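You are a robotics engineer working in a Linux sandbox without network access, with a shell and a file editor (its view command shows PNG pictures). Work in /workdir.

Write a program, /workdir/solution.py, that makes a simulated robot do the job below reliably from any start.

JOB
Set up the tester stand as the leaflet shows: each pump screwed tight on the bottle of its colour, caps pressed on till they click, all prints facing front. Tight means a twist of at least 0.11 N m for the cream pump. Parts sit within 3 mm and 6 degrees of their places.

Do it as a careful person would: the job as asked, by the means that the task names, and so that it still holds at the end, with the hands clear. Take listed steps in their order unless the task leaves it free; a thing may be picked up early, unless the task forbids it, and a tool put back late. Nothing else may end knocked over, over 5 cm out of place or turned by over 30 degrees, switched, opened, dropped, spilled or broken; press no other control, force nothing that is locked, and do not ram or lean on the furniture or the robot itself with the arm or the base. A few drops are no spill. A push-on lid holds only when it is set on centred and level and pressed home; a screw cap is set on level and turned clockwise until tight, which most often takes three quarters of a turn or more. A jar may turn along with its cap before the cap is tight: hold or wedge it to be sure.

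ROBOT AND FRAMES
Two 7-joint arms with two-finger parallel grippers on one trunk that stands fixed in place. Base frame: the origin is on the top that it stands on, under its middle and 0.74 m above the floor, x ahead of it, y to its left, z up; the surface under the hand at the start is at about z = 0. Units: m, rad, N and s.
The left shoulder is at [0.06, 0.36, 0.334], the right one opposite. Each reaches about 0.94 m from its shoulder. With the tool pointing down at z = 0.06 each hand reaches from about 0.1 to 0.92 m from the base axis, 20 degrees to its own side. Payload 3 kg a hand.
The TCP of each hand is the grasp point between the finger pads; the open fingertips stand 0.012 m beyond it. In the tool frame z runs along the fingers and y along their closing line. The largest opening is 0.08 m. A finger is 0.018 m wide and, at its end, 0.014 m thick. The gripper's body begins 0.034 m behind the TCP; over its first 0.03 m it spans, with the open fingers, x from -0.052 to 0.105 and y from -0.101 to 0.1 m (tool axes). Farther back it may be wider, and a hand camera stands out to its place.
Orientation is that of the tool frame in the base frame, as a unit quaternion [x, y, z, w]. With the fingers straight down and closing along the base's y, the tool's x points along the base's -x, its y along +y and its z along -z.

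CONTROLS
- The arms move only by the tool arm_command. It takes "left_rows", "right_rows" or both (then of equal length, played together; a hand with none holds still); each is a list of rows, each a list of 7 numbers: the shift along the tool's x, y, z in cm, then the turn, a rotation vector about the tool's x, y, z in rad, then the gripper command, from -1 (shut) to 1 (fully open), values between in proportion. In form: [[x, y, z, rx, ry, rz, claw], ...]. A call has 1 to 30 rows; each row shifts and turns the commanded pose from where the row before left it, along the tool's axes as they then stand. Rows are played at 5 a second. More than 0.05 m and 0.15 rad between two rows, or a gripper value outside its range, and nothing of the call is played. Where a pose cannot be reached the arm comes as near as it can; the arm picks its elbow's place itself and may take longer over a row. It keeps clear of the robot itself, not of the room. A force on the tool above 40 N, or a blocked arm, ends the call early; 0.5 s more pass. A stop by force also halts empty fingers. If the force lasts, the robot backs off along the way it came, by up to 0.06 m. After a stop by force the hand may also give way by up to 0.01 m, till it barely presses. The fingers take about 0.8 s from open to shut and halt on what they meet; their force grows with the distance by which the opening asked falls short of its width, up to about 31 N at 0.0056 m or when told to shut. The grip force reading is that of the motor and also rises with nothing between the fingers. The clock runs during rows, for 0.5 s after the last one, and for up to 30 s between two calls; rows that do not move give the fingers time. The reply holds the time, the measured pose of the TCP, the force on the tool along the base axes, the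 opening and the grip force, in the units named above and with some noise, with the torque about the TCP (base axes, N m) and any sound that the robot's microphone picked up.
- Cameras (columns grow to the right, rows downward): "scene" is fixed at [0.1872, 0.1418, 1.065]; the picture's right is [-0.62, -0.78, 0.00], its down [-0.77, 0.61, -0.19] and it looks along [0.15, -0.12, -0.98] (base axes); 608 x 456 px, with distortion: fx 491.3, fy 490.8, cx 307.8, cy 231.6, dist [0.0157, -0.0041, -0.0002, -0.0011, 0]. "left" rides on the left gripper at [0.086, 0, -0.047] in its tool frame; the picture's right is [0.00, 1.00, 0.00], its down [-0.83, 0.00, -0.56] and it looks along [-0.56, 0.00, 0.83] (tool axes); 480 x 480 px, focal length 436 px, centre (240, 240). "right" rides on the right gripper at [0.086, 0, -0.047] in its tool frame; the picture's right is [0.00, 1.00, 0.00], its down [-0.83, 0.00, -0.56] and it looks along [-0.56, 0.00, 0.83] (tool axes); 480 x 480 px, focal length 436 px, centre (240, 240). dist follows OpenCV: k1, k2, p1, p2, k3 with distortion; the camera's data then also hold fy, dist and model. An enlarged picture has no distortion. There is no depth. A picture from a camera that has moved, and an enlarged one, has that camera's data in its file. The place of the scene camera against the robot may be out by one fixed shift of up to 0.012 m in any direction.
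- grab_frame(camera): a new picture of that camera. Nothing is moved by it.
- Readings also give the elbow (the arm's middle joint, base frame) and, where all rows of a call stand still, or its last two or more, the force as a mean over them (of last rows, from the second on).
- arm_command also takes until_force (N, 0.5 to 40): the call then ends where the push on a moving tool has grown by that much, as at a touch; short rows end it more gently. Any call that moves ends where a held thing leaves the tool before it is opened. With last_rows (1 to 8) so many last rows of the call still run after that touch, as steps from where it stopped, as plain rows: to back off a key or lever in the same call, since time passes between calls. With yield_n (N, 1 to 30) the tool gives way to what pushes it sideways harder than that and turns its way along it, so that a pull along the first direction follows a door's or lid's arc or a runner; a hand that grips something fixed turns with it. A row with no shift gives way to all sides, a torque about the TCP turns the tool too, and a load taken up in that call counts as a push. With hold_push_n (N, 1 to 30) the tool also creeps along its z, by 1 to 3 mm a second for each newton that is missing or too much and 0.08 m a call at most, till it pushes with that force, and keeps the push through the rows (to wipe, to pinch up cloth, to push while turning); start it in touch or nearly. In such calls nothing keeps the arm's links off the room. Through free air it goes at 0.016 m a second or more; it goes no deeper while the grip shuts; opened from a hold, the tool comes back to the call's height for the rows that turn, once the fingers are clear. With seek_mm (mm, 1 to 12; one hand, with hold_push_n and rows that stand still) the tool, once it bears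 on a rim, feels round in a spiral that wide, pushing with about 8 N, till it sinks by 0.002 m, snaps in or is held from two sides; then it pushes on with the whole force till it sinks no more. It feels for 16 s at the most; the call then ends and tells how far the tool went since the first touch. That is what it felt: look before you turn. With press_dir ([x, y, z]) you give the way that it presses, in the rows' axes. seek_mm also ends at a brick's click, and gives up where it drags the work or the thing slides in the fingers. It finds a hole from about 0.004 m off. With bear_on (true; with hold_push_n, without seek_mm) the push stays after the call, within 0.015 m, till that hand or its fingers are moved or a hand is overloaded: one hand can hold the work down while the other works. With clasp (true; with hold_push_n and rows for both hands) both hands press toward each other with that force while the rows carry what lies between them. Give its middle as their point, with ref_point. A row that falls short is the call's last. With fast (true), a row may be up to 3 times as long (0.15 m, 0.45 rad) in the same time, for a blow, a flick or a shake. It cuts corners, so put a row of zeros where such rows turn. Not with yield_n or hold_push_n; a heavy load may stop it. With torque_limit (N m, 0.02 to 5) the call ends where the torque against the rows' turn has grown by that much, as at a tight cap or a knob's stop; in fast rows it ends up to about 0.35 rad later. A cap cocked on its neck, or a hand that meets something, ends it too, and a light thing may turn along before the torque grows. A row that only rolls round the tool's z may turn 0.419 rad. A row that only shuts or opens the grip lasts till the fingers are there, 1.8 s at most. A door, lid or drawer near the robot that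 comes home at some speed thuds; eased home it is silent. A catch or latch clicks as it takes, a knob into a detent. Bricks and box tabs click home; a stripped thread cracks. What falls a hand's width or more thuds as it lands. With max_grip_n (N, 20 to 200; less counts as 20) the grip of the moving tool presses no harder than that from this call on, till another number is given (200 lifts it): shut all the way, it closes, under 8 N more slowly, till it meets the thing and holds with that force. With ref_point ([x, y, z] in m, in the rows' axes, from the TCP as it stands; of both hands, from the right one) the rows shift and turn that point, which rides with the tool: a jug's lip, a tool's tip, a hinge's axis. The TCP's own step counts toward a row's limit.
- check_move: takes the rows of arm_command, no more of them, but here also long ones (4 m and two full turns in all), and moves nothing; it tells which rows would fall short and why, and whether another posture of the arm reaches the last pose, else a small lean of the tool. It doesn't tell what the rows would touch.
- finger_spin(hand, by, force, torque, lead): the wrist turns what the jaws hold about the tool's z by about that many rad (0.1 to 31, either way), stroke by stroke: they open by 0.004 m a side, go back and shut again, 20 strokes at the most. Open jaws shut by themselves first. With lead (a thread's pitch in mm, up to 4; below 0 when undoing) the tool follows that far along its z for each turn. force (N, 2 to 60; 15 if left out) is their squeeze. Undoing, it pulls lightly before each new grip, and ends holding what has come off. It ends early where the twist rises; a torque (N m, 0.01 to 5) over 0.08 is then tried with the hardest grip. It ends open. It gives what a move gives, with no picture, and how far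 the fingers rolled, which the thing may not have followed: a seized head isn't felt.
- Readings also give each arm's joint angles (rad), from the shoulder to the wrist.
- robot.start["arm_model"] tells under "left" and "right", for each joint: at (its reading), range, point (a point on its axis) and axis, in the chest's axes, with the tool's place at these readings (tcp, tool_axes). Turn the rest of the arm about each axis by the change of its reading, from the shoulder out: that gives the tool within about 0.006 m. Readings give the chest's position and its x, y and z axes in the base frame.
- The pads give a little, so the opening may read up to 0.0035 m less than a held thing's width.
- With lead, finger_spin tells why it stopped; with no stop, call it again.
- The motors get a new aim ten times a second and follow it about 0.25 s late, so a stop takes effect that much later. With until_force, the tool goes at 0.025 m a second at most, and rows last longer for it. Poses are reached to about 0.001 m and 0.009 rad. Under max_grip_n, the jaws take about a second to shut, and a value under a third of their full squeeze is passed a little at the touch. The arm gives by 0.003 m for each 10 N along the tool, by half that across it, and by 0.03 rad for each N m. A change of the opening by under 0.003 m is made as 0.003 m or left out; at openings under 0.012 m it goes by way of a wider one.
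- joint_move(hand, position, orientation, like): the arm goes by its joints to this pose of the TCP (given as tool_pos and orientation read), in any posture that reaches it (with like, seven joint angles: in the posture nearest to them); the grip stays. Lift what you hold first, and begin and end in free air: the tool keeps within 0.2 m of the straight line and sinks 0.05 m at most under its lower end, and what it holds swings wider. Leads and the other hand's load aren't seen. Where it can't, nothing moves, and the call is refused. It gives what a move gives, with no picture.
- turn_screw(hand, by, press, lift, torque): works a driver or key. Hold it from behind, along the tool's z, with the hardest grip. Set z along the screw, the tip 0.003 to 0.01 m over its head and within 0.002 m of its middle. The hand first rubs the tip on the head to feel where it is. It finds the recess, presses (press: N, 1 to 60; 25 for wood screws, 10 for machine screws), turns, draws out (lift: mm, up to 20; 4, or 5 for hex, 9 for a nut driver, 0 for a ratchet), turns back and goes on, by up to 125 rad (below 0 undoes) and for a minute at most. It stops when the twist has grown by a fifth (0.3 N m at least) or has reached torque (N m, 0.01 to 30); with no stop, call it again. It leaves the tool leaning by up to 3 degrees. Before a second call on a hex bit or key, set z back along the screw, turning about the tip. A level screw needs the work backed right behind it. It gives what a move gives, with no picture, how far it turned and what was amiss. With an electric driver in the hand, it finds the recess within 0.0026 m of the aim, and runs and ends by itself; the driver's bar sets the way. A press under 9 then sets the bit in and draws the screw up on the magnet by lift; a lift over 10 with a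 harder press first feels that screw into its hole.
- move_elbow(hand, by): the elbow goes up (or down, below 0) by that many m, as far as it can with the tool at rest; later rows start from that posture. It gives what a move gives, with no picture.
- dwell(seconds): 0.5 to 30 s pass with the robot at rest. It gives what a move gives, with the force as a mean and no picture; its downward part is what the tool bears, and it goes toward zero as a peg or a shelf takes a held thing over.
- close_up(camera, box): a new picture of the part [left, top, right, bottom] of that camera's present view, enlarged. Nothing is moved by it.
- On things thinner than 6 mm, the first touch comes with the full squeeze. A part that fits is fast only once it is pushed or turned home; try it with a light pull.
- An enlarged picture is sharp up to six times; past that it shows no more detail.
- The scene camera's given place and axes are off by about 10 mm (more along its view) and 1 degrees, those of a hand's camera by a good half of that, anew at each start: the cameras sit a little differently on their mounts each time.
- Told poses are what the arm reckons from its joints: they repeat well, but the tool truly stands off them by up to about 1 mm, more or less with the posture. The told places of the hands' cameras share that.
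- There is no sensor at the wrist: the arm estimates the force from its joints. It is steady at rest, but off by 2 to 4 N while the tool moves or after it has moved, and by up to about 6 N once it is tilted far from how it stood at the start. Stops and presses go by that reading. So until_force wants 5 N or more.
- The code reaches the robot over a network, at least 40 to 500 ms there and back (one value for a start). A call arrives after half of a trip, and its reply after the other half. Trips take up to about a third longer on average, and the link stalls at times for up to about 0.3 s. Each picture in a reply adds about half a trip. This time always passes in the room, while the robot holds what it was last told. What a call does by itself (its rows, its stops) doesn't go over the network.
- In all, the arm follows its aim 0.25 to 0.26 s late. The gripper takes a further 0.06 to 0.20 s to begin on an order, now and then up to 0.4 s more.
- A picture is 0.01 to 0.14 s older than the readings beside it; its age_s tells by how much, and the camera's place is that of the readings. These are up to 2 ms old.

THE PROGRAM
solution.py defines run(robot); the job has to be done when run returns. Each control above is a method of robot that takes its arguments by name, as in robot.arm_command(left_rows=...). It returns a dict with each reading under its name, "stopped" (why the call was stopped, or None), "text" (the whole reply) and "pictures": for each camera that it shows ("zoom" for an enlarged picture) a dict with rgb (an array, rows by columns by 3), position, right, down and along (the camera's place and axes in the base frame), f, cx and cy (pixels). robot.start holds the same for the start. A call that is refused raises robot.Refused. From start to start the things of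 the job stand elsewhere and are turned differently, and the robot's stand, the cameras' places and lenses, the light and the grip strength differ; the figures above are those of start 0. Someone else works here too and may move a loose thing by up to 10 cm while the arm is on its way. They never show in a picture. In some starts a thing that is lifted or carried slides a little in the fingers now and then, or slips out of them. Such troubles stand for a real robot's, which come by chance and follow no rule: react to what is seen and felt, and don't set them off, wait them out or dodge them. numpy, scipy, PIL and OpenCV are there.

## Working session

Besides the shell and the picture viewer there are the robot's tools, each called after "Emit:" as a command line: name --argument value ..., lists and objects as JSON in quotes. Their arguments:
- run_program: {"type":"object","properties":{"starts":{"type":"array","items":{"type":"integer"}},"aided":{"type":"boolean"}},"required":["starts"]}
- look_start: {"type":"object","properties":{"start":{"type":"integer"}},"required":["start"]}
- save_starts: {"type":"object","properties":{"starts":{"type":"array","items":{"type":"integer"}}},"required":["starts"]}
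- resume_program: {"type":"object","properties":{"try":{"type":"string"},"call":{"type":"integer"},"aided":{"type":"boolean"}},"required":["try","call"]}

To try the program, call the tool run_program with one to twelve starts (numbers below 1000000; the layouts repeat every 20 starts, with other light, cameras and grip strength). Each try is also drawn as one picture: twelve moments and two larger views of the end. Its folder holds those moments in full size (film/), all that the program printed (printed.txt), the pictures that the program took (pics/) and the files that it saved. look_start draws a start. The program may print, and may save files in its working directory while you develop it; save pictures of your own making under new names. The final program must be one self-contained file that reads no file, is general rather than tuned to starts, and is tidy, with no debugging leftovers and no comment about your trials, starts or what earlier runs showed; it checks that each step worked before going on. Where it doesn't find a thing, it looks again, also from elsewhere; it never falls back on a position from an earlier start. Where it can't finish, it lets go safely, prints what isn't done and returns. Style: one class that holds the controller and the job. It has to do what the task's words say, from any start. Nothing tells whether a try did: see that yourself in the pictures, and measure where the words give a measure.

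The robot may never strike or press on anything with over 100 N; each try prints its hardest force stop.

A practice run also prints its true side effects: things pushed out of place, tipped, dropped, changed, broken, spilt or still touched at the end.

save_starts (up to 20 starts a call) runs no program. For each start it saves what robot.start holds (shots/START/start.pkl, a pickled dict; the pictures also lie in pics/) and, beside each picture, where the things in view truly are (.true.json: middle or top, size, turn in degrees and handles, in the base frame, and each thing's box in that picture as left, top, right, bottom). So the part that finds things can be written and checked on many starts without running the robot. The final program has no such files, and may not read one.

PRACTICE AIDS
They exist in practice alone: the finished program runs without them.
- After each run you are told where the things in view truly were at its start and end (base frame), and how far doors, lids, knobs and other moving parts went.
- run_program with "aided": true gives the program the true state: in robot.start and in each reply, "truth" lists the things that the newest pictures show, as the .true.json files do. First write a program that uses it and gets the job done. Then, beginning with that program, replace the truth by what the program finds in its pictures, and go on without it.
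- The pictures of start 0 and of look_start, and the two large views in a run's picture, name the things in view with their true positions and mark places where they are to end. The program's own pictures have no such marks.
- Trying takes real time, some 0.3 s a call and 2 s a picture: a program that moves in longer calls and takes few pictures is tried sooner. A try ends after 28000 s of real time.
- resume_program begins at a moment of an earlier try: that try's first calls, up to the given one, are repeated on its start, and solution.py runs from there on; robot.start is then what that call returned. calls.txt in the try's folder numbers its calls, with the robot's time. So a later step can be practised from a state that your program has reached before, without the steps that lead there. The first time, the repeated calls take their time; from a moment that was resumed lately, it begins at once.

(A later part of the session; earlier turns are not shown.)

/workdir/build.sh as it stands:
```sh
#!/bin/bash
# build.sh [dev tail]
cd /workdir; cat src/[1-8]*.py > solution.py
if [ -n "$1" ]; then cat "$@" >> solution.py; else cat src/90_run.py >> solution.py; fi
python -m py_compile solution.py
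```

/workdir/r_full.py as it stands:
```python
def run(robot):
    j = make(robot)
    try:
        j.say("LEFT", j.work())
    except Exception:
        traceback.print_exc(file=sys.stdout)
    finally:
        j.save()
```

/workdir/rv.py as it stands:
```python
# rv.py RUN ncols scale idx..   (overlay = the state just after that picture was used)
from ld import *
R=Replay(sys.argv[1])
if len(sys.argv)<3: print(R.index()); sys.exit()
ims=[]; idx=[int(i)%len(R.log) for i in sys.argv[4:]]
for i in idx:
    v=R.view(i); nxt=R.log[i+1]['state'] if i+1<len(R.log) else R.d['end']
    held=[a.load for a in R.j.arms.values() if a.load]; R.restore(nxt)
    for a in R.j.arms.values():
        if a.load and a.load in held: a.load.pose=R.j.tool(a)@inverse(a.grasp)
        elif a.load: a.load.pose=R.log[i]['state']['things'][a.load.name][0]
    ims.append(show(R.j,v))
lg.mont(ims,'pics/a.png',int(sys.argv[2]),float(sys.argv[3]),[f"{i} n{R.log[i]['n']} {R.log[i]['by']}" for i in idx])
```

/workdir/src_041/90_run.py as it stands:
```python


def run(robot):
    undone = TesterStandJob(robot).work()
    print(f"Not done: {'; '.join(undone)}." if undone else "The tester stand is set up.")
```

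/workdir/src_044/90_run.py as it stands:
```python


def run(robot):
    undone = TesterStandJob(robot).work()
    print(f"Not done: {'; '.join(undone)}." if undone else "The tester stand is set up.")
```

```bash
cd /workdir && for r in 019_start36:548 030_start2055:1100 034_start2101:607 039_start2126:523 042_start2135:593; do d=${r%:*}; n=${r#*:}; echo == $d; grep -E "^($((n-1))|$n) " runs/$d/moves.txt | cut -c1-190; tail -3 runs/$d/notes.txt | cut -c1-200; done
```

```text
== 019_start36
547 1159s p99 r arm_c set_fingers<grip<take<take<fetch<install<atte [0.4989, 0.175, 0.1784] F [0.4, -1.3, 0.9] w 0.0036  
548 1161s p99 r arm_c glide<lift<take<take<fetch<install<attempt<at [0.499, 0.1745, 0.2076] F [0.2, 0.2, -0.8] w 0.0 stopped in row 5 (right hand): the held thing left the tool; the commande
[1010 2124s p279] SETBACK the pink bottle was not found
[1012 2135s p279] LEFT ['the pink bottle in its socket', 'a cap on the green pump', "the green pump's cap pressed home", 'a cap on the pink pump', "the pink pump's cap pressed home"]
[1012 2135s p279] real 2177s cpu 388s pictures 279
== 030_start2055
1099 2328s p274 r arm_c set_fingers<grip<take<take<fetch<install<atte [0.4974, 0.1127, 0.1782] F [-1.6, -1.0, 1.9] w 0.0037  
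1100 2330s p274 r arm_c glide<lift<lift<take<take<fetch<install<attem [0.4922, 0.1131, 0.209] F [-0.5, -0.4, 0.4] w 0.0 stopped in row 8 (right hand): the held thing left the tool; the comma
[1140 2393s p285] done the card in its slot left err [ 0.3 -0.2 -0. ] yaw 0.0 tilt 0.0/0 
[1144 2405s p285] LEFT ['the orange pump on its bottle', 'the orange pump screwed tight', 'a cap on the orange pump', "the orange pump's cap pressed home"]
[1144 2405s p285] real 2757s cpu 475s pictures 285
== 034_start2101
606 1344s p119 l arm_c glide<blocked<lift<take<take<fetch<install<at [0.4782, 0.057, 0.2072] F [1.4, 1.8, 0.0] w 0.0039  
607 1345s p119 l arm_c glide<lift<take<take<fetch<install<attempt<at [0.4781, 0.0573, 0.2735] F [1.5, 0.8, 1.4] w 0.0 stopped in row 4 (left hand): the held thing left the tool; the commande
[642 1411s p130] done the card in its slot right err [-0.   0.3 -0. ] yaw 0.1 tilt 0.0/0 
[648 1430s p131] LEFT []
[648 1430s p131] real 1895s cpu 261s pictures 131
== 039_start2126
522 1151s p97 r arm_c glide<blocked<lift<take<take<fetch<install<at [0.519, 0.1671, 0.2093] F [1.7, 1.3, -1.3] w 0.0031  
523 1153s p97 r arm_c glide<lift<take<take<fetch<install<attempt<at [0.5193, 0.1672, 0.2484] F [1.9, -0.8, -0.7] w 0.0 stopped in row 5 (right hand): the held thing left the tool; the comman
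[2156 4405s p814] done the card in its slot right err [-107.8 -177.1   -9. ] yaw 11.1 tilt 1.6/8 
[2160 4419s p815] LEFT ['the card as the leaflet shows it']
[2160 4419s p815] real 3882s cpu 507s pictures 815
== 042_start2135
592 1256s p106 l arm_c set_fingers<grip<take<take<fetch<install<atte [0.4724, 0.1289, 0.1782] F [1.6, 1.9, 1.7] w 0.0039  
593 1258s p106 l arm_c glide<blocked<lift<take<take<fetch<install<at [0.4682, 0.1286, 0.2089] F [-0.2, 0.2, -1.4] w 0.0 stopped in row 8 (left hand): the held thing left the tool; the comman
[647 1367s p119] done the card in its slot left err [0.3 1.1 0. ] yaw -0.0 tilt 0.0/0 
[651 1377s p120] LEFT []
[651 1377s p120] real 1540s cpu 169s pictures 120
```

```bash
cd /workdir && ./build.sh dev.py r_full.py
```

```text
(no output)
```

Emit:
run_program --starts '[2156,2157,2158,2159,2160,2161,2162,2163,2164,2165,2166,2167]' --aided true

```text
start 2156: the program ran to its end; ended at 1461 s after 629 calls; force stops 0; side effects: none; picture: runs/044_start2156/film.png
truly, at the start (base frame, m): hand cream bottle middle [0.335, 0.219, 0.048], turned -81.0 degrees; hand cream bottle middle [0.289, 0.092, 0.048], turned -20.0 degrees; poster card middle [0.498, 0.175, 0.098], turned -60.0 degrees; price block middle [0.102, 0.116, 0.013], turned -67.0 degrees; cream pump middle [0.481, -0.379, 0.064], turned -121.0 degrees; dust cap middle [0.2, -0.317, 0.015], turned -67.0 degrees; cream pump middle [0.538, -0.285, 0.064], turned -121.0 degrees; dust cap middle [0.392, -0.427, 0.015], turned -89.0 degrees; cream pump middle [0.509, -0.332, 0.064], turned -121.0 degrees; dust cap middle [0.365, -0.493, 0.015], turned 84.0 degrees; leaflet middle [0.683, -0.062, 0.273], turned -90.0 degrees; card rest middle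 [0.498, 0.175, 0.016], turned -60.0 degrees; pump rack middle [0.509, -0.332, 0.037], turned -121.0 degrees
truly, at the end (base frame, m): hand cream bottle middle [0.36, -0.015, 0.06], turned -89.0 degrees; hand cream bottle middle [0.36, -0.1, 0.06], turned -89.0 degrees; hand cream bottle middle [0.36, -0.185, 0.06], turned -90.0 degrees; poster card middle [0.42, -0.101, 0.102], turned -90.0 degrees; price block middle [0.306, -0.1, 0.025], turned -90.0 degrees; cream pump middle [0.36, -0.015, 0.084], turned 116.0 degrees; dust cap middle [0.36, -0.015, 0.126], turned -108.0 degrees; cream pump middle [0.36, -0.1, 0.084], turned 167.0 degrees; dust cap middle [0.36, -0.185, 0.126], turned 14.0 degrees; cream pump middle [0.36, -0.185, 0.084], turned 37.0 degrees; dust cap middle [0.36, -0.1, 0.126], turned -151.0 degrees
Setback: the block is no longer where it was seen.
[623 1460s] LEFT []
[623 1460s] real 2015s cpu 297s pictures 111

start 2157: the program ran to its end; ended at 1282 s after 593 calls; force stops 0; side effects: none; picture: runs/044_start2157/film.png
truly, at the start (base frame, m): hand cream bottle middle [0.414, 0.201, 0.048], turned -28.0 degrees; hand cream bottle middle [0.407, 0.34, 0.048], turned -79.0 degrees; hand cream bottle middle [0.347, 0.095, 0.048], turned 21.0 degrees; poster card middle [0.521, 0.092, 0.098], turned -96.0 degrees; price block middle [0.162, 0.134, 0.013], turned -170.0 degrees; cream pump middle [0.387, -0.402, 0.064], turned -123.0 degrees; dust cap middle [0.198, -0.227, 0.015], turned -124.0 degrees; cream pump middle [0.447, -0.309, 0.064], turned -123.0 degrees; dust cap middle [0.28, -0.371, 0.015], turned -115.0 degrees; cream pump middle [0.417, -0.356, 0.064], turned -123.0 degrees; dust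 cap middle [0.305, -0.511, 0.015], turned -121.0 degrees; leaflet middle [0.687, -0.059, 0.273], turned -90.0 degrees; card rest middle [0.521, 0.092, 0.016], turned -96.0 degrees; pump rack middle [0.417, -0.356, 0.037], turned -123.0 degrees
truly, at the end (base frame, m): hand cream bottle middle [0.36, -0.015, 0.06], turned -89.0 degrees; hand cream bottle middle [0.36, -0.1, 0.06], turned -89.0 degrees; hand cream bottle middle [0.36, -0.185, 0.06], turned -90.0 degrees; poster card middle [0.42, -0.1, 0.102], turned -90.0 degrees; price block middle [0.305, -0.1, 0.025], turned -90.0 degrees; cream pump middle [0.36, -0.015, 0.084], turned -179.0 degrees; dust cap middle [0.36, -0.185, 0.126], turned -96.0 degrees; cream pump middle [0.36, -0.1, 0.084], turned 104.0 degrees; dust cap middle [0.36, -0.015, 0.126], turned 79.0 degrees; cream pump middle [0.36, -0.185, 0.084], turned 87.0 degrees; dust cap middle [0.36, -0.1, 0.126], turned -121.0 degrees
[124 240s] STOP arm_command stopped in row 7 (left hand): the held thing left the tool; the commanded pose is now the measured one
Setback: the orange bottle slipped out of the fingers.
[592 1282s] LEFT []
[592 1282s] real 1935s cpu 294s pictures 109

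start 2158: the program ran to its end; ended at 1634 s after 779 calls; force stops 0; side effects: none; picture: runs/044_start2158/film.png
truly, at the start (base frame, m): hand cream bottle middle [0.196, 0.038, 0.048], turned -87.0 degrees; hand cream bottle middle [0.33, 0.129, 0.048], turned 173.0 degrees; hand cream bottle middle [0.272, 0.014, 0.048], turned -39.0 degrees; poster card middle [0.456, 0.061, 0.098], turned -57.0 degrees; price block middle [0.245, -0.137, 0.013], turned 105.0 degrees; cream pump middle [0.53, -0.515, 0.064], turned -69.0 degrees; dust cap middle [0.336, -0.419, 0.015], turned -101.0 degrees; cream pump middle [0.491, -0.413, 0.064], turned -69.0 degrees; dust cap middle [0.338, -0.552, 0.015], turned -76.0 degrees; cream pump middle [0.51, -0.464, 0.064], turned -69.0 degrees; dust cap middle [0.238, -0.578, 0.015], turned -82.0 degrees; leaflet middle [0.684, -0.2, 0.273], turned -90.0 degrees; card rest middle [0.456, 0.061, 0.016], turned -57.0 degrees; pump rack middle [0.51, -0.464, 0.037], turned -69.0 degrees
truly, at the end (base frame, m): hand cream bottle middle [0.36, -0.115, 0.06], turned -90.0 degrees; hand cream bottle middle [0.36, -0.2, 0.06], turned -90.0 degrees; hand cream bottle middle [0.36, -0.285, 0.06], turned -90.0 degrees; poster card middle [0.42, -0.201, 0.102], turned -90.0 degrees; price block middle [0.305, -0.2, 0.025], turned -90.0 degrees; cream pump middle [0.36, -0.115, 0.084], turned -129.0 degrees; dust cap middle [0.36, -0.115, 0.126], turned -32.0 degrees; cream pump middle [0.36, -0.2, 0.084], turned 153.0 degrees; dust cap middle [0.36, -0.285, 0.126], turned -51.0 degrees; cream pump middle [0.36, -0.285, 0.084], turned -79.0 degrees; dust cap middle [0.36, -0.2, 0.126], turned -3.0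 degrees
[70 134s]    set_down block [ 0.3295 -0.6996  0.    ] [ 0. -0.  1.]
[198 368s] STOP joint_move stopped (left hand): the held thing left the tool; the commanded pose is now the measured one
[198 368s] heard thud
Setback: the orange bottle slipped out of the fingers.
[217 416s]    set_down orange bottle [0.4782 0.3002 0.016 ] [-0.  1.  0.]
[256 507s]    set_down orange bottle [0.2805 0.0505 0.    ] [ 0. -0.  1.]
[779 1634s] LEFT []
[779 1634s] real 2243s cpu 394s pictures 142

start 2159: the program ran to its end; ended at 1322 s after 590 calls; force stops 0; side effects: none; picture: runs/044_start2159/film.png
truly, at the start (base frame, m): hand cream bottle middle [0.209, 0.321, 0.048], turned -67.0 degrees; hand cream bottle middle [0.377, 0.407, 0.048], turned -162.0 degrees; hand cream bottle middle [0.246, 0.051, 0.048], turned 101.0 degrees; poster card middle [0.479, 0.248, 0.098], turned -71.0 degrees; price block middle [0.149, 0.119, 0.013], turned 107.0 degrees; cream pump middle [0.437, -0.375, 0.064], turned -85.0 degrees; dust cap middle [0.191, -0.237, 0.015], turned -109.0 degrees; cream pump middle [0.427, -0.266, 0.064], turned -85.0 degrees; dust cap middle [0.283, -0.221, 0.015], turned 110.0 degrees; cream pump middle [0.432, -0.321, 0.064], turned -85.0 degrees; dust cap middle [0.32, -0.303, 0.015], turned 110.0 degrees; leaflet middle [0.678, -0.007, 0.273], turned -90.0 degrees; pump rack middle [0.432, -0.321, 0.037], turned -85.0 degrees; card rest middle [0.479, 0.248, 0.016], turned -71.0 degrees
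truly, at the end (base frame, m): hand cream bottle middle [0.36, 0.084, 0.06], turned -90.0 degrees; hand cream bottle middle [0.361, -0.001, 0.06], turned -90.0 degrees; hand cream bottle middle [0.36, -0.085, 0.06], turned -89.0 degrees; poster card middle [0.42, 0.0, 0.102], turned -90.0 degrees; price block middle [0.306, 0.0, 0.025], turned -90.0 degrees; cream pump middle [0.36, 0.084, 0.084], turned 160.0 degrees; dust cap middle [0.36, 0.084, 0.126], turned -159.0 degrees; cream pump middle [0.361, -0.001, 0.084], turned 166.0 degrees; dust cap middle [0.36, -0.085, 0.126], turned 127.0 degrees; cream pump middle [0.36, -0.085, 0.084], turned 122.0 degrees; dust cap middle [0.361, -0.001, 0.126], turned 115.0 degrees
[588 1322s] LEFT []
[588 1322s] real 1861s cpu 248s pictures 104

start 2160: the program ran to its end; ended at 1327 s after 601 calls; force stops 0; side effects: none; picture: runs/044_start2160/film.png
truly, at the start (base frame, m): hand cream bottle middle [0.435, 0.359, 0.048], turned -31.0 degrees; hand cream bottle middle [0.445, 0.474, 0.048], turned -103.0 degrees; hand cream bottle middle [0.31, 0.375, 0.048], turned -45.0 degrees; poster card middle [0.547, 0.353, 0.098], turned -96.0 degrees; price block middle [0.153, 0.182, 0.013], turned -5.0 degrees; cream pump middle [0.462, -0.121, 0.064], turned -111.0 degrees; dust cap middle [0.177, -0.104, 0.015], turned -109.0 degrees; cream pump middle [0.5, -0.018, 0.064], turned -111.0 degrees; dust cap middle [0.269, -0.129, 0.015], turned -70.0 degrees; cream pump middle [0.481, -0.07, 0.064], turned -111.0 degrees; dust cap middle [0.251, -0.294, 0.015], turned -144.0 degrees; leaflet middle [0.684, 0.1, 0.273], turned -90.0 degrees; pump rack middle [0.481, -0.07, 0.037], turned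 -111.0 degrees; card rest middle [0.547, 0.353, 0.016], turned -96.0 degrees
truly, at the end (base frame, m): hand cream bottle middle [0.36, 0.185, 0.06], turned -89.0 degrees; hand cream bottle middle [0.36, 0.1, 0.06], turned -89.0 degrees; hand cream bottle middle [0.36, 0.015, 0.06], turned -89.0 degrees; poster card middle [0.42, 0.1, 0.102], turned -90.0 degrees; price block middle [0.306, 0.1, 0.025], turned -90.0 degrees; cream pump middle [0.36, 0.185, 0.084], turned 96.0 degrees; dust cap middle [0.36, 0.015, 0.126], turned -24.0 degrees; cream pump middle [0.36, 0.1, 0.084], turned 95.0 degrees; dust cap middle [0.36, 0.185, 0.126], turned -36.0 degrees; cream pump middle [0.36, 0.015, 0.084], turned -90.0 degrees; dust cap middle [0.36, 0.1, 0.126], turned 88.0 degrees
Setback: the green pump slipped out of the fingers.
[601 1326s] LEFT []
[601 1326s] real 1770s cpu 221s pictures 112

start 2161: the program ran to its end; ended at 1371 s after 602 calls; force stops 1, the hardest at 52 N; side effects: none; picture: runs/044_start2161/film.png
truly, at the start (base frame, m): hand cream bottle middle [0.248, 0.05, 0.048], turned -46.0 degrees; hand cream bottle middle [0.22, 0.168, 0.048], turned -124.0 degrees; hand cream bottle middle [0.32, 0.057, 0.048], turned -74.0 degrees; poster card middle [0.478, 0.057, 0.098], turned -122.0 degrees; price block middle [0.3, -0.382, 0.013], turned 6.0 degrees; cream pump middle [0.552, -0.479, 0.064], turned -71.0 degrees; dust cap middle [0.366, -0.499, 0.015], turned -60.0 degrees; cream pump middle [0.516, -0.375, 0.064], turned -71.0 degrees; dust cap middle [0.339, -0.556, 0.015], turned -98.0 degrees; cream pump middle [0.534, -0.427, 0.064], turned -71.0 degrees; dust cap middle [0.267, -0.619, 0.015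], turned 138.0 degrees; leaflet middle [0.684, -0.2, 0.273], turned -90.0 degrees; pump rack middle [0.534, -0.427, 0.037], turned -71.0 degrees; card rest middle [0.478, 0.057, 0.016], turned -122.0 degrees
truly, at the end (base frame, m): hand cream bottle middle [0.36, -0.115, 0.06], turned -89.0 degrees; hand cream bottle middle [0.36, -0.199, 0.06], turned -90.0 degrees; hand cream bottle middle [0.36, -0.285, 0.06], turned -89.0 degrees; poster card middle [0.42, -0.201, 0.102], turned -90.0 degrees; price block middle [0.306, -0.201, 0.025], turned -90.0 degrees; cream pump middle [0.36, -0.115, 0.084], turned -105.0 degrees; dust cap middle [0.36, -0.115, 0.126], turned -1.0 degrees; cream pump middle [0.36, -0.199, 0.084], turned -63.0 degrees; dust cap middle [0.36, -0.199, 0.126], turned -26.0 degrees; cream pump middle [0.36, -0.285, 0.084], turned -81.0 degrees; dust cap middle [0.36, -0.285, 0.126], turned -163.0 degrees
[450 1002s]    CLINGS cap 2 err [-10.8   3.5  -2. ] tilt 0.3/16
[452 1004s] STOP arm_command stopped in row 1 (right hand): the force on the tool passed its limit at 52 N (the readings are from after the stop); the commande
Setback: a hand met something hard.
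Setback: the cap 3 is no longer where it was seen.
[602 1370s] LEFT []
[602 1370s] real 1990s cpu 286s pictures 107

start 2162: the program ran to its end; ended at 3027 s after 1283 calls; force stops 0; side effects: none; picture: runs/044_start2162/film.png
truly, at the start (base frame, m): hand cream bottle middle [0.246, 0.535, 0.048], turned -61.0 degrees; hand cream bottle middle [0.394, 0.555, 0.048], turned -104.0 degrees; hand cream bottle middle [0.381, 0.423, 0.048], turned -73.0 degrees; poster card middle [0.49, 0.539, 0.098], turned -97.0 degrees; price block middle [0.229, 0.102, 0.013], turned 117.0 degrees; cream pump middle [0.386, -0.195, 0.064], turned -116.0 degrees; dust cap middle [0.415, 0.024, 0.015], turned -126.0 degrees; cream pump middle [0.435, -0.096, 0.064], turned -116.0 degrees; dust cap middle [0.158, -0.039, 0.015], turned -60.0 degrees; cream pump middle [0.411, -0.146, 0.064], turned -116.0 degrees; dust cap middle [0.231, -0.04, 0.015], turned 3.0 degrees; leaflet middle [0.684, 0.2, 0.273], turned -90.0 degrees; card rest middle [0.49, 0.539, 0.016], turned -97.0 degrees; pump rack middle [0.411, -0.146, 0.037], turned -116.0 degrees
truly, at the end (base frame, m): hand cream bottle middle [0.36, 0.285, 0.06], turned -89.0 degrees; hand cream bottle middle [0.36, 0.2, 0.06], turned -89.0 degrees; hand cream bottle middle [0.361, 0.115, 0.06], turned -90.0 degrees; poster card middle [0.49, 0.539, 0.098], turned -97.0 degrees; price block middle [0.474, -0.234, 0.01], turned 45.0 degrees; cream pump middle [0.36, 0.285, 0.084], turned 110.0 degrees; dust cap middle [0.36, 0.285, 0.126], turned -106.0 degrees; cream pump middle [0.36, 0.2, 0.084], turned 91.0 degrees; dust cap middle [0.36, 0.2, 0.126], turned -12.0 degrees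; cream pump middle [0.361, 0.115, 0.084], turned 91.0 degrees; dust cap middle [0.361, 0.115, 0.126], turned 37.0 degrees
Setback: the cap 1 is no longer where it was seen.
Setback: the block does not go into its seat.
Setback: the block does not go into its seat.
Setback: the block does not go into its seat.
[665 1472s] STOP arm_command stopped in row 7 (right hand): the held thing left the tool; the commanded pose is now the measured one
[669 1481s]    drag block right [-0.04  -0.047  0.054] [ 0.025 -0.159  0.054] lean 16
[750 1697s]    drag block right [-0.036 -0.052  0.052] [ 0.029 -0.164  0.052] lean 16
Setback: the block is no longer where it was seen.
[870 2049s]    set_down block [ 0.2169 -0.1001  0.01  ] [ 0. -1.  0.]
Setback: the block is no longer where it was seen.
[977 2290s]    set_down block [ 0.267  -0.0501  0.06  ] [1. 0. 0.]
[1017 2392s]    set_down block [ 0.4296 -0.3503  0.    ] [ 0. -0.  1.]
Setback: the fingers did not close on the block.
Setback: the block is no longer where it was seen.
Setback: the block is no longer where it was seen.
Setback: the block is no longer where it was seen.
Setback: the block is no longer where it was seen.
Setback: the block is no longer where it was seen.
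Setback: the block is no longer where it was seen.
Setback: the block is no longer where it was seen.
Setback: the block is no longer where it was seen.
Setback: the block is no longer where it was seen.
[1280 3012s] STOP joint_move stopped (right hand): the held thing left the tool; the commanded pose is now the measured one
Setback: the block slipped out of the fingers.
[1283 3027s] LEFT ['the price block in its slot', 'the card in its slot']
[1283 3027s] real 3225s cpu 604s pictures 303

start 2163: the program ran to its end; ended at 1239 s after 577 calls; force stops 0; side effects: none; picture: runs/044_start2163/film.png
truly, at the start (base frame, m): hand cream bottle middle [0.45, 0.506, 0.048], turned -73.0 degrees; hand cream bottle middle [0.355, 0.432, 0.048], turned -34.0 degrees; poster card middle [0.524, 0.437, 0.098], turned -91.0 degrees; price block middle [0.093, 0.089, 0.013], turned -21.0 degrees; cream pump middle [0.487, -0.112, 0.064], turned -81.0 degrees; dust cap middle [0.347, -0.036, 0.015], turned 171.0 degrees; cream pump middle [0.47, -0.004, 0.064], turned -81.0 degrees; dust cap middle [0.339, -0.083, 0.015], turned -102.0 degrees; cream pump middle [0.478, -0.058, 0.064], turned -81.0 degrees; dust cap middle [0.214, -0.049, 0.015], turned 159.0 degrees; leaflet middle [0.684, 0.2, 0.273], turned -90.0 degrees; card rest middle [0.524, 0.437, 0.016], turned -91.0 degrees; pump rack middle [0.478, -0.058, 0.037], turned -81.0 degrees
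truly, at the end (base frame, m): hand cream bottle middle [0.36, 0.285, 0.06], turned -90.0 degrees; hand cream bottle middle [0.36, 0.2, 0.06], turned -89.0 degrees; hand cream bottle middle [0.36, 0.115, 0.06], turned -89.0 degrees; poster card middle [0.42, 0.2, 0.102], turned -90.0 degrees; price block middle [0.306, 0.2, 0.025], turned -90.0 degrees; cream pump middle [0.36, 0.285, 0.084], turned 144.0 degrees; dust cap middle [0.36, 0.285, 0.126], turned -176.0 degrees; cream pump middle [0.36, 0.2, 0.084], turned 131.0 degrees; dust cap middle [0.36, 0.2, 0.126], turned -94.0 degrees; cream pump middle [0.36, 0.115, 0.084], turned 120.0 degrees; dust cap middle [0.36, 0.115, 0.126], turned -152.0 degrees
[577 1239s] LEFT []
[577 1239s] real 1677s cpu 179s pictures 108

start 2164: the program ran to its end; ended at 1264 s after 588 calls; force stops 0; side effects: none; picture: runs/044_start2164/film.png
truly, at the start (base frame, m): hand cream bottle middle [0.112, -0.035, 0.048], turned 89.0 degrees; hand cream bottle middle [0.03, 0.09, 0.048], turned -36.0 degrees; hand cream bottle middle [0.205, -0.093, 0.048], turned -28.0 degrees; poster card middle [0.271, 0.135, 0.098], turned -71.0 degrees; price block middle [0.378, -0.418, 0.013], turned 171.0 degrees; cream pump middle [0.705, -0.307, 0.064], turned -43.0 degrees; dust cap middle [0.617, -0.362, 0.015], turned -10.0 degrees; cream pump middle [0.624, -0.232, 0.064], turned -43.0 degrees; dust cap middle [0.521, -0.492, 0.015], turned 174.0 degrees; cream pump middle [0.664, -0.269, 0.064], turned -43.0 degrees; dust cap middle [0.677, -0.402, 0.015], turned -82.0 degrees; leaflet middle [0.625, 0.059, 0.273], turned -45.0 degrees; card rest middle [0.271, 0.135, 0.016], turned -71.0 degrees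; pump rack middle [0.664, -0.269, 0.037], turned -43.0 degrees
truly, at the end (base frame, m): hand cream bottle middle [0.336, -0.109, 0.06], turned -45.0 degrees; hand cream bottle middle [0.396, -0.169, 0.06], turned -45.0 degrees; hand cream bottle middle [0.456, -0.229, 0.06], turned -45.0 degrees; poster card middle [0.439, -0.127, 0.102], turned -45.0 degrees; price block middle [0.358, -0.208, 0.025], turned -45.0 degrees; cream pump middle [0.336, -0.109, 0.084], turned -147.0 degrees; dust cap middle [0.396, -0.169, 0.126], turned 15.0 degrees; cream pump middle [0.396, -0.169, 0.084], turned 101.0 degrees; dust cap middle [0.336, -0.109, 0.126], turned -133.0 degrees; cream pump middle [0.456, -0.229, 0.084], turned 163.0 degrees; dust cap middle [0.456, -0.229, 0.126], turned -27.0 degrees
Setback: the block is no longer where it was seen.
[588 1264s] LEFT []
[588 1264s] real 1762s cpu 217s pictures 108

start 2165: the program ran to its end; ended at 1298 s after 599 calls; force stops 0; side effects: none; picture: runs/044_start2165/film.png
truly, at the start (base frame, m): hand cream bottle middle [0.303, 0.21, 0.048], turned -76.0 degrees; hand cream bottle middle [0.23, 0.182, 0.048], turned -6.0 degrees; hand cream bottle middle [0.369, 0.155, 0.048], turned 147.0 degrees; poster card middle [0.54, 0.097, 0.098], turned -79.0 degrees; price block middle [0.253, 0.066, 0.013], turned -106.0 degrees; cream pump middle [0.379, -0.477, 0.064], turned -104.0 degrees; dust cap middle [0.268, -0.32, 0.015], turned -69.0 degrees; cream pump middle [0.406, -0.37, 0.064], turned -104.0 degrees; dust cap middle [0.276, -0.369, 0.015], turned -101.0 degrees; cream pump middle [0.393, -0.424, 0.064], turned -104.0 degrees; dust cap middle [0.265, -0.437,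 0.015], turned -120.0 degrees; leaflet middle [0.683, -0.113, 0.273], turned -91.0 degrees; pump rack middle [0.393, -0.424, 0.037], turned -104.0 degrees; card rest middle [0.54, 0.097, 0.016], turned -79.0 degrees
truly, at the end (base frame, m): hand cream bottle middle [0.36, -0.015, 0.06], turned -89.0 degrees; hand cream bottle middle [0.36, -0.1, 0.06], turned -90.0 degrees; hand cream bottle middle [0.36, -0.184, 0.06], turned -90.0 degrees; poster card middle [0.42, -0.1, 0.102], turned -90.0 degrees; price block middle [0.306, -0.101, 0.025], turned -90.0 degrees; cream pump middle [0.36, -0.015, 0.084], turned 136.0 degrees; dust cap middle [0.36, -0.1, 0.126], turned -107.0 degrees; cream pump middle [0.36, -0.1, 0.084], turned 133.0 degrees; dust cap middle [0.36, -0.015, 0.126], turned 98.0 degrees; cream pump middle [0.36, -0.184, 0.084], turned 112.0 degrees; dust cap middle [0.36, -0.184, 0.126], turned 31.0 degrees
Setback: the cap 3 is no longer where it was seen.
[598 1298s] LEFT ['the block as the leaflet shows it']
[598 1298s] real 1928s cpu 323s pictures 107

start 2166: the program ran to its end; ended at 1179 s after 555 calls; force stops 0; side effects: none; picture: runs/044_start2166/film.png
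truly, at the start (base frame, m): hand cream bottle middle [0.382, 0.346, 0.048], turned -66.0 degrees; hand cream bottle middle [0.307, 0.5, 0.048], turned -35.0 degrees; hand cream bottle middle [0.317, 0.292, 0.048], turned -13.0 degrees; poster card middle [0.535, 0.245, 0.098], turned -101.0 degrees; price block middle [0.174, 0.083, 0.013], turned 99.0 degrees; cream pump middle [0.414, -0.284, 0.064], turned -123.0 degrees; dust cap middle [0.303, -0.194, 0.015], turned -68.0 degrees; cream pump middle [0.473, -0.191, 0.064], turned -123.0 degrees; dust cap middle [0.28, -0.13, 0.015], turned -108.0 degrees; cream pump middle [0.444, -0.237, 0.064], turned -123.0 degrees; dust cap middle [0.222, -0.216, 0.015], turned 130.0 degrees; leaflet middle [0.684, 0.05, 0.273], turned -90.0 degrees; card rest middle [0.535, 0.245, 0.016], turned -101.0 degrees; pump rack middle [0.444, -0.237, 0.037], turned -123.0 degrees
truly, at the end (base frame, m): hand cream bottle middle [0.36, 0.135, 0.06], turned -89.0 degrees; hand cream bottle middle [0.36, 0.05, 0.06], turned -89.0 degrees; hand cream bottle middle [0.36, -0.036, 0.06], turned -90.0 degrees; poster card middle [0.42, 0.049, 0.102], turned -90.0 degrees; price block middle [0.306, 0.05, 0.025], turned -90.0 degrees; cream pump middle [0.36, 0.135, 0.084], turned 108.0 degrees; dust cap middle [0.36, 0.05, 0.126], turned -66.0 degrees; cream pump middle [0.36, 0.05, 0.084], turned 85.0 degrees; dust cap middle [0.36, -0.036, 0.126], turned -91.0 degrees; cream pump middle [0.36, -0.036, 0.084], turned 82.0 degrees; dust cap middle [0.36, 0.135, 0.126], turned 178.0 degrees
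Setback: the cap 2 is no longer where it was seen.
[555 1179s] LEFT []
[555 1179s] real 1608s cpu 198s pictures 109

start 2167: the program ran to its end; ended at 1223 s after 626 calls; force stops 0; side effects: none; picture: runs/044_start2167/film.png
truly, at the start (base frame, m): hand cream bottle middle [0.234, 0.086, 0.048], turned -50.0 degrees; hand cream bottle middle [0.141, 0.121, 0.048], turned -76.0 degrees; hand cream bottle middle [0.137, -0.121, 0.048], turned 0.0 degrees; poster card middle [0.325, 0.156, 0.098], turned -52.0 degrees; price block middle [0.456, -0.03, 0.013], turned -21.0 degrees; cream pump middle [0.676, -0.393, 0.064], turned -72.0 degrees; dust cap middle [0.424, -0.374, 0.015], turned -84.0 degrees; cream pump middle [0.643, -0.288, 0.064], turned -72.0 degrees; dust cap middle [0.432, -0.462, 0.015], turned -6.0 degrees; cream pump middle [0.659, -0.34, 0.064], turned -72.0 degrees; dust cap middle [0.571, -0.536, 0.015], turned -25.0 degrees; leaflet middle [0.604, 0.073, 0.273], turned -45.0 degrees; pump rack middle [0.659, -0.34, 0.037], turned -72.0 degrees
truly, at the end (base frame, m): hand cream bottle middle [0.336, -0.109, 0.06], turned -45.0 degrees; hand cream bottle middle [0.396, -0.169, 0.06], turned -45.0 degrees; poster card middle [0.439, -0.127, 0.102], turned -45.0 degrees; price block middle [0.357, -0.208, 0.025], turned -45.0 degrees; cream pump middle [0.336, -0.109, 0.084], turned 147.0 degrees; dust cap middle [0.336, -0.109, 0.126], turned -40.0 degrees; cream pump middle [0.396, -0.169, 0.084], turned 123.0 degrees; dust cap middle [0.396, -0.169, 0.126], turned 26.0 degrees
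[54 108s]    set_down block [ 0.4825 -0.6502 -0.    ] [ 0. -0.  1.]
Setback: the cap 2 is no longer where it was seen.
[624 1223s] LEFT []
[624 1223s] real 1754s cpu 220s pictures 115
```

```bash
cd /workdir; grep -n -E "block|SETBACK" runs/044_start2162/notes.txt | cut -c1-220 | head -80; echo; grep -n -E "block" runs/044_start2165/notes.txt | cut -c1-220
```

```text
1:[74 159s p34] done a survey of the table left  ['block']
2:[91 207s p42] done a clear way to the price block left  
34:[387 954s p91] SETBACK the cap 1 is no longer where it was seen
55:[536 1251s p115]    take block right up [ 0. -0.  1.] grasp [42.  0. 26.] [ 0.  0. -1.] cost 0.8 top 0.135 votes [  1.   0. -11. -10.]
56:[558 1307s p118]    load 117 block  [-0. -0. -0.] [-0.  0.  0.] err [-0.7 14.3  0.4] yaw -0.3 tilt 20.0/20 base [-0.6 -0.2]
57:[560 1314s p119]    load 118 block  [-0.   0.3  0.1] [ 0.  0. -0.] err [-0.6 15.  -0.2] yaw 0.3 tilt 20.0/20 base [-0.9 -0.2]
58:[589 1355s p119] SETBACK the block does not go into its seat
59:[593 1361s p120]    load 119 block  [-0.   0.6  0.2] [0. 0. 0.] err [-0.3 15.2  0.6] yaw -0.1 tilt 20.2/20 base [-0.8 -0.2]
60:[595 1368s p121]    load 120 block  [0.  0.4 0.1] [0. 0. 0.] err [-0.1 14.8 -0. ] yaw -0.1 tilt 19.9/20 base [-0.6 -0.5]
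61:[628 1415s p121] SETBACK the block does not go into its seat
62:[632 1421s p122]    load 121 block  [0.  0.5 0.2] [0. 0. 0.] err [-1.  14.9  0.4] yaw 0.7 tilt 20.0/20 base [-0.9  0. ]
63:[634 1428s p123]    load 122 block  [-0.  0.  0.] [0. 0. 0.] err [-0.9 14.8  1.3] yaw 0.7 tilt 19.9/20 base [-0.6 -0.4]
64:[664 1472s p123] SETBACK the block does not go into its seat
66:[669 1481s p125]    locate block ('up [-0.  1.  0.] merit 0.68', 'err [-0.5 -0.2  0.2] yaw -0.0 tilt 89.8/90')
67:[669 1481s p125]    drag block right [-0.04  -0.047  0.054] [ 0.025 -0.159  0.054] lean 16
68:[685 1549s p127]    locate block False
69:[687 1555s p128]    locate block False
70:[706 1602s p135]    locate block ('up [ 0.1  -0.44  0.89] merit 0.68', 'err [-0.4  0.8  8. ] yaw -0.5 tilt 27.0/68')
71:[728 1651s p140]    locate block False
72:[730 1654s p141]    locate block False
73:[750 1697s p148]    locate block ('up [-0.04  0.99  0.16] merit 0.75', 'err [-0.5 -0.   0.3] yaw -179.3 tilt 80.5/68')
74:[750 1697s p148]    drag block right [-0.036 -0.052  0.052] [ 0.029 -0.164  0.052] lean 16
75:[768 1770s p150]    locate block False
76:[770 1774s p151]    locate block False
77:[790 1820s p158]    locate block ('up [-0.03  0.09  1.  ] merit 0.75', 'err [ 0.2 -1.9 -2.5] yaw -178.9 tilt 5.5/67')
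78:[812 1874s p165]    locate block False
79:[814 1880s p166]    locate block False
80:[834 1925s p173]    locate block ('up [-0.03  0.07  1.  ] merit 0.77', 'err [ 0.1 -1.7 -1.2] yaw -178.8 tilt 4.5/67')
81:[834 1925s p173]    take block right up [-0.03  0.07  1.  ] grasp [-23.   0.  26.] [ 0.03 -0.   -1.  ] cost 4.9 top 0.122 votes [ 0.  -0.5  0.  -0.5]
82:[845 1976s p175] SETBACK the block is no longer where it was seen
83:[851 1987s p177]    locate block ('up [-0.07 -0.21  0.98] merit 0.62', 'err [21.  -1.6  2.7] yaw -179.7 tilt 12.8/67')
84:[857 2004s p180]    locate block ('up [ 0.08  0.92 -0.39] merit 0.73', 'err [ 0.4 -1.  -0.5] yaw 0.3 tilt 113.1/67')
85:[857 2004s p180]    take block right up [ 0.08 -0.92  0.39] grasp [ 24. -13.  13.] [-0.08  1.   -0.  ] cost 1.8 top 0.123 votes [ 1.  0. -3.  0.]
86:[870 2049s p182]    set_down block [ 0.2169 -0.1001  0.01  ] [ 0. -1.  0.]
87:[890 2088s p186]    locate block False
88:[892 2094s p187]    locate block False
89:[913 2145s p194]    locate block ('up [-0.  1. -0.] merit 0.74', 'err [-0.4 -0.2  0. ] yaw 179.4 tilt 90.0/90')
90:[913 2145s p194]    take block right up [ 0. -1. -0.] grasp [48. -7. 13.] [-0.71  0.71  0.  ] cost 7.2 top 0.050 votes [ 1.6  0.  -1.6  0. ]
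91:[928 2179s p196] SETBACK the block is no longer where it was seen
92:[937 2198s p198]    locate block False
93:[939 2203s p199]    locate block False
94:[958 2250s p206]    locate block ('up [-0.  1.  0.] merit 0.80', 'err [-0.2  0.   0. ] yaw 179.8 tilt 90.0/90')
95:[958 2250s p206]    take block right up [ 0. -1.  0.] grasp [48. -7. 13.] [-0.71  0.71  0.  ] cost 7.2 top 0.050 votes [ 1.6  0.  -1.6  0. ]
96:[977 2290s p208]    set_down block [ 0.267  -0.0501  0.06  ] [1. 0. 0.]
97:[1001 2337s p212]    locate block ('up [ 1.  0. -0.] merit 0.75', 'err [ 0.3 -0.6 -0. ] yaw -20.8 tilt 90.0/90')
98:[1003 2340s p213]    take block right up [ 1. -0. -0.] grasp [48.  0. 17.] [-0.71  0.   -0.71] cost 2.6 top 0.135 votes [ 1.4  0.  -1.4  0. ]
99:[1017 2392s p215]    set_down block [ 0.4296 -0.3503  0.    ] [ 0. -0.  1.]
100:[1036 2427s p219]    locate block ('up [-0.  1. -0.] merit 0.57', 'err [ 0.6  2.3 -3. ] yaw 0.1 tilt 90.0/0')
101:[1042 2433s p224]    take block right up [-0.  1. -0.] grasp [-48.   7.  13.] [ 0.42 -0.91 -0.  ] cost 7.0 top 0.050 votes [ 0. -7.  0. -7.]
102:[1055 2460s p226] SETBACK the fingers did not close on the block
103:[1063 2478s p228]    locate block False
104:[1065 2483s p229]    locate block False
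105:[1087 2535s p236]    locate block ('up [ 0. -0.  1.] merit 0.89', 'err [ 0.1 -1.2  0. ] yaw -179.6 tilt 0.0/0')
106:[1095 2556s p238]    take block right up [-0.  0.  1.] grasp [42.  0. 26.] [-0.  0. -1.] cost 0.4 top 0.135 votes [ 1.  -1.3 -1.  -1.3]
107:[1098 2565s p239] SETBACK the block is no longer where it was seen
108:[1102 2575s p241]    locate block ('up [ 0. -0.  1.] merit 0.70', 'err [0.3 0.  0. ] yaw 0.5 tilt 0.0/0')
109:[1104 2578s p242]    take block right up [ 0. -0.  1.] grasp [42.  0. 26.] [-0.  0. -1.] cost 0.6 top 0.135 votes [ 1.5  0.  -1.5  0. ]
110:[1107 2588s p243] SETBACK the block is no longer where it was seen
111:[1111 2599s p245]    locate block False
112:[1113 2603s p246]    locate block False
113:[1135 2656s p253]    locate block ('up [-0.  0.  1.] merit 0.87', 'err [-0.1 -1.2  0. ] yaw 0.3 tilt 0.0/0')
114:[1143 2677s p255]    take block right up [-0.  0.  1.] grasp [42.  0. 26.] [-0.  0. -1.] cost 0.4 top 0.135 votes [ 1.  -1.3 -1.  -1.3]
115:[1146 2687s p256] SETBACK the block is no longer where it was seen
116:[1150 2697s p258]    locate block ('up [ 0.   -0.01  1.  ] merit 0.69', 'err [ 0.4 -0.3  0.7] yaw 0.5 tilt 0.8/0')
117:[1152 2701s p259]    take block right up [ 0.   -0.01  1.  ] grasp [42.  0. 26.] [ 0.  0. -1.] cost 0.7 top 0.134 votes [ 1.5  0.  -1.5  0. ]
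118:[1155 2712s p260] SETBACK the block is no longer where it was seen
119:[1159 2720s p262]    locate block False
120:[1161 2725s p263]    locate block False
121:[1183 2776s p270]    locate block ('up [-0.  0.  1.] merit 0.82', 'err [ 0.  -0.8  0. ] yaw 0.6 tilt 0.0/0')
122:[1191 2795s p272]    take block right up [-0.  0.  1.] grasp [42.  0. 26.] [-0.  0. -1.] cost 0.4 top 0.135 votes [ 1.  -1.3 -1.  -1.3]
123:[1194 2804s p273] SETBACK the block is no longer where it was seen
124:[1198 2814s p275]    locate block ('up [ 0. -0.  1.] merit 0.70', 'err [0.3 0.  0. ] yaw 0.5 tilt 0.0/0')
125:[1200 2817s p276]    take block right up [ 0. -0.  1.] grasp [42.  0. 26.] [-0.  0. -1.] cost 0.4 top 0.135 votes [ 1.5  0.  -1.5  0. ]
126:[1203 2826s p277] SETBACK the block is no longer where it was seen
127:[1207 2836s p279]    locate block ('up [ 0. -0.  1.] merit 0.70', 'err [0.5 0.  0. ] yaw 0.4 tilt 0.0/0')
128:[1209 2840s p280]    take block right up [ 0. -0.  1.] grasp [42.  0. 26.] [-0.  0. -1.] cost 0.4 top 0.135 votes [ 1.5  0.  -1.5  0. ]
129:[1212 2849s p281] SETBACK the block is no longer where it was seen
130:[1216 2859s p283]    locate block ('up [-0. -0.  1.] merit 0.68', 'err [ 0.5  0.1 -0. ] yaw 0.4 tilt 0.0/0')
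131:[1218 2862s p284]    take block right up [-0. -0.  1.] grasp [42.  0. 26.] [-0.  0. -1.] cost 0.8 top 0.135 votes [ 1.5  0.  -1.5  0. ]
132:[1221 2871s p285] SETBACK the block is no longer where it was seen

2:[49 74s p20] done a clear way to the price block right  
54:[526 1154s p91]    take block right up [0. 0. 1.] grasp [-42.   0.  26.] [-0.  0. -1.] cost 0.5 top 0.135 votes [  0.   -1.2 -10.  -11.2]
55:[544 1193s p94]    load 93 block  [-0. -0.  0.] [ 0. -0. -0.] err [ 0.3  1.6 -0.2] yaw 0.2 tilt 20.4/20 base [-0.7  0.8]
56:[546 1199s p95]    load 94 block  [ 0.  -0.1  0. ] [ 0. -0. -0.] err [ 0.   2.  -0.5] yaw 0.2 tilt 19.9/20 base [-1.2  0.5]
57:[556 1212s p97] done the price block in its slot right err [1.4 1.7 0. ] yaw 0.0 tilt 0.0/0 
63:[598 1298s p107] LEFT ['the block as the leaflet shows it']
```

```bash
cd /workdir && awk '$1>=436 && $1<=462' runs/044_start2161/moves.txt | cut -c1-200; grep -n -E "cap 2" runs/044_start2161/notes.txt | cut -c1-200
```

```text
436 986s p79 r arm_c glide<settle<set_in<install<attempt<attempt<w [0.3613, -0.1984, 0.1417] F [-0.8, 0.8, -0.1] w 0.0264  
437 987s p79 r arm_c glide<settle<set_in<install<attempt<attempt<w [0.362, -0.1996, 0.1416] F [-1.2, 0.8, -1.2] w 0.0264  
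438 988s p79 r arm_c glide<settle<set_in<install<attempt<attempt<w [0.3613, -0.1989, 0.1413] F [-0.2, 1.5, 1.0] w 0.0264  
439 989s p79 r arm_c glide<set_in<install<attempt<attempt<work<run [0.3616, -0.1987, 0.14] F [-0.2, 2.4, -0.1] w 0.0264 stopped in row 4 (right hand): the force on the tool changed by as much as was a
440 990s p79 r arm_c glide<settle<set_in<install<attempt<attempt<w [0.3615, -0.1975, 0.1415] F [-0.7, 0.0, -0.8] w 0.0264  
441 992s p79 r arm_c glide<set_in<install<attempt<attempt<work<run [0.3616, -0.1978, 0.1402] F [-1.1, 0.6, 0.2] w 0.0264 stopped in row 3 (right hand): the force on the tool changed by as much as was 
442 993s p79 r arm_c glide<settle<set_in<install<attempt<attempt<w [0.359, -0.1976, 0.1418] F [-1.3, 1.3, -0.2] w 0.0264  
443 994s p79 r arm_c glide<set_in<install<attempt<attempt<work<run [0.3596, -0.1979, 0.1401] F [-0.9, 1.3, 0.7] w 0.0264 stopped in row 4 (right hand): the force on the tool changed by as much as was 
444 995s p79 r arm_c glide<settle<set_in<install<attempt<attempt<w [0.3583, -0.1989, 0.1414] F [-0.6, 0.2, -0.2] w 0.0264  
445 997s p79 r arm_c glide<set_in<install<attempt<attempt<work<run [0.3588, -0.199, 0.1402] F [-0.9, 0.6, 0.1] w 0.0264 stopped in row 4 (right hand): the force on the tool changed by as much as was a
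446 998s p79 r arm_c glide<settle<set_in<install<attempt<attempt<w [0.3595, -0.2001, 0.1415] F [-0.4, 2.7, -1.2] w 0.0264  
447 1000s p79 r arm_c glide<set_in<install<attempt<attempt<work<run [0.3595, -0.1999, 0.1334] F [-0.7, 2.0, 0.3] w 0.0264 stopped in row 6 (right hand): the force on the tool changed by as much as was
448 1001s p79 r arm_c set_fingers<let_go<install<attempt<attempt<wo [0.356, -0.2001, 0.1322] F [-11.4, 1.0, -0.3] w 0.0594  
449 1002s p79 r arm_c let_go<install<attempt<attempt<work<run<<modu [0.356, -0.2003, 0.1322] F [-11.3, 0.6, -0.4] w 0.0594  
451 1004s p80 r arm_c set_fingers<let_go<install<attempt<attempt<wo [0.3597, -0.1996, 0.1335] F [-1.9, -0.2, 0.3] w 0.0264  
452 1005s p80 r arm_c set_fingers<let_go<install<attempt<attempt<wo [0.3595, -0.1996, 0.1335] F [0.4, 2.1, -0.3] w 0.0554 stopped in row 1 (right hand): the force on the tool passed its limit at 52 N 
453 1006s p80 r arm_c set_fingers<back_out<back_out<attempt<attempt [0.3596, -0.1994, 0.1336] F [0.0, 1.6, -0.2] w 0.0634  
454 1009s p80 r arm_c glide<back_out<back_out<attempt<attempt<work< [0.3587, -0.2, 0.2103] F [-0.7, 0.5, -1.5] w 0.0634  
455 1013s p80 r joint swing<travel<take_turn<press_home<attempt<att [0.3597, -0.2006, 0.2247] F [-0.1, 0.6, -1.6] w 0.0634  
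456 1015s p80 r arm_c set_fingers<press_home<attempt<attempt<work<r [0.3598, -0.2005, 0.2248] F [0.2, 0.5, -1.0] w 0.0  
457 1018s p80 r arm_c glide<blocked<approach<press_home<attempt<att [0.358, -0.2003, 0.1694] F [0.3, 1.6, 0.9] w 0.0  
458 1019s p80 r arm_c glide<settle<press_home<attempt<attempt<work< [0.3595, -0.2005, 0.1695] F [-0.1, 0.8, -1.1] w 0.0  
459 1020s p80 r arm_c glide<press_home<attempt<attempt<work<run<<mo [0.359, -0.2005, 0.1561] F [-0.4, 1.1, -0.2] w 0.0  
460 1021s p80 r arm_c press_home<attempt<attempt<work<run<<module>< [0.3586, -0.2003, 0.155] F [-0.4, 0.5, -0.1] w 0.0  
461 1022s p80 r arm_c press_home<attempt<attempt<work<run<<module>< [0.3587, -0.2002, 0.1545] F [-0.1, 0.3, 0.4] w 0.0  
462 1023s p80 r arm_c press_home<attempt<attempt<work<run<<module>< [0.3588, -0.2002, 0.1541] F [0.3, 0.7, 2.1] w 0.0  
39:[412 932s p75]    take cap 2 right up [ 0. -0.  1.] grasp [ 0.  0. 20.] [ 0.  0. -1.] cost 2.2 top 0.135 votes [  0. -13.]
40:[429 975s p78]    load 77 cap 2  [-1.  0.  0.] [0. 0. 0.] err [-0.9 -1.5  0.4] tilt 0.3/1 base [0.4 0.2]
41:[431 979s p79]    load 78 cap 2  [-0.6 -0.   0. ] [0. 0. 0.] err [-0.7 -1.   0.5] tilt 0.4/1 base [0.5 0.7]
42:[450 1002s p80]    CLINGS cap 2 err [-10.8   3.5  -2. ] tilt 0.3/16
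```

```bash
cd /workdir && OMP_NUM_THREADS=1 python rv.py 044_start2162 4 0.9 115 116 117 118 238 240 241 242; awk '$1>=536 && $1<=566' runs/044_start2162/moves.txt | cut -c1-170
```

```text
536 1251s p115 l arm_c glide<press_home<attempt<attempt<work<run<<mo [0.359, 0.1153, 0.2265] F [1.4, 0.1, -1.9] w 0.0  
537 1264s p115 l joint swing<swing<travel<take_turn<take<take<fetch< [0.4191, 0.5354, 0.3181] F [0.3, -0.7, -1.4] w 0.0  
538 1267s p115 l joint swing<swing<travel<take_turn<take<take<fetch< [0.0494, 0.7444, 0.4137] F [1.6, -0.2, -1.7] w 0.0  
539 1270s p115 r joint swing<swing<travel<take_turn<take<take<fetch< [0.5285, -0.4397, 0.3002] F [1.0, -0.5, -0.4] w 0.0  
540 1272s p115 r joint swing<swing<swing<travel<take_turn<take<take< [0.4887, -0.0951, 0.2324] F [0.8, 0.0, -0.8] w 0.0  
541 1274s p115 r joint swing<swing<swing<swing<travel<take_turn<take [0.3732, 0.0481, 0.1984] F [0.4, 0.4, -1.7] w 0.0  
542 1276s p115 r joint swing<swing<swing<swing<travel<take_turn<take [0.2091, 0.1388, 0.1607] F [0.6, 0.0, -0.6] w 0.0  
543 1277s p115 r arm_c set_fingers<take<take<fetch<install<attempt<a [0.2093, 0.1387, 0.1606] F [0.9, -0.2, -0.2] w 0.0418  
545 1283s p116 r arm_c glide<blocked<approach<take<take<fetch<instal [0.2101, 0.1388, 0.0513] F [1.1, 0.8, 0.2] w 0.0418  
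547 1286s p117 r arm_c glide<settle<take<take<fetch<install<attempt< [0.2156, 0.1268, 0.0507] F [1.8, 0.8, -2.3] w 0.0418  
548 1287s p117 r arm_c glide<settle<take<take<fetch<install<attempt< [0.2164, 0.1265, 0.0507] F [0.2, 1.1, -1.8] w 0.0418  
549 1289s p117 r arm_c glide<blocked<approach<grip<take<take<fetch<i [0.2164, 0.1264, 0.0263] F [0.2, 0.2, 0.3] w 0.0418  
550 1290s p117 r arm_c set_fingers<grip<take<take<fetch<install<atte [0.2163, 0.1265, 0.0264] F [0.7, -0.1, -0.2] w 0.0189  
551 1293s p117 r arm_c glide<blocked<lift<take<take<fetch<install<at [0.2165, 0.1269, 0.0563] F [1.1, 0.6, -2.1] w 0.0189  
552 1295s p117 r arm_c glide<lift<take<take<fetch<install<attempt<at [0.2171, 0.1257, 0.1062] F [-0.3, 0.5, -1.4] w 0.0189  
553 1300s p117 r joint swing<swing<travel<take_turn<hover<set_in<ins [0.2148, 0.1408, 0.1195] F [1.2, -0.1, -2.0] w 0.0189  
554 1302s p117 r joint swing<swing<travel<take_turn<hover<set_in<ins [0.2127, 0.1554, 0.1328] F [0.5, 0.3, -1.3] w 0.0189  
555 1304s p117 r joint swing<swing<travel<take_turn<hover<set_in<ins [0.255, 0.1575, 0.1465] F [1.0, 1.8, -1.4] w 0.0189  
556 1306s p117 r joint swing<swing<travel<take_turn<hover<set_in<ins [0.2988, 0.157, 0.1631] F [0.8, -0.7, -1.3] w 0.0189  
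557 1307s p117 r arm_c glide<blocked<approach<hover<set_in<install<a [0.2985, 0.157, 0.163] F [0.8, -0.7, -1.1] w 0.0189  
559 1314s p118 r arm_c glide<blocked<approach<hover<set_in<install<a [0.2984, 0.1576, 0.0554] F [0.4, 1.8, 0.1] w 0.0189  
561 1316s p119 r arm_c glide<settle<hover<set_in<install<attempt<att [0.2969, 0.1576, 0.0544] F [1.0, 1.5, -0.4] w 0.0189  
562 1317s p119 r arm_c glide<settle<hover<set_in<install<attempt<att [0.2981, 0.1563, 0.0542] F [1.3, 1.4, -0.7] w 0.0189  
563 1318s p119 r arm_c glide<settle<hover<set_in<install<attempt<att [0.298, 0.1575, 0.0538] F [0.4, 0.5, -0.9] w 0.0189  
564 1320s p119 r arm_c glide<blocked<approach<set_in<install<attempt [0.2977, 0.1575, 0.0508] F [1.0, 1.1, 0.0] w 0.0189  
565 1321s p119 r arm_c glide<settle<set_in<install<attempt<attempt<w [0.2981, 0.1564, 0.0499] F [2.4, 0.4, -1.0] w 0.0189  
566 1322s p119 r arm_c glide<settle<set_in<install<attempt<attempt<w [0.298, 0.1578, 0.0506] F [1.4, 0.7, 0.0] w 0.0189  
```

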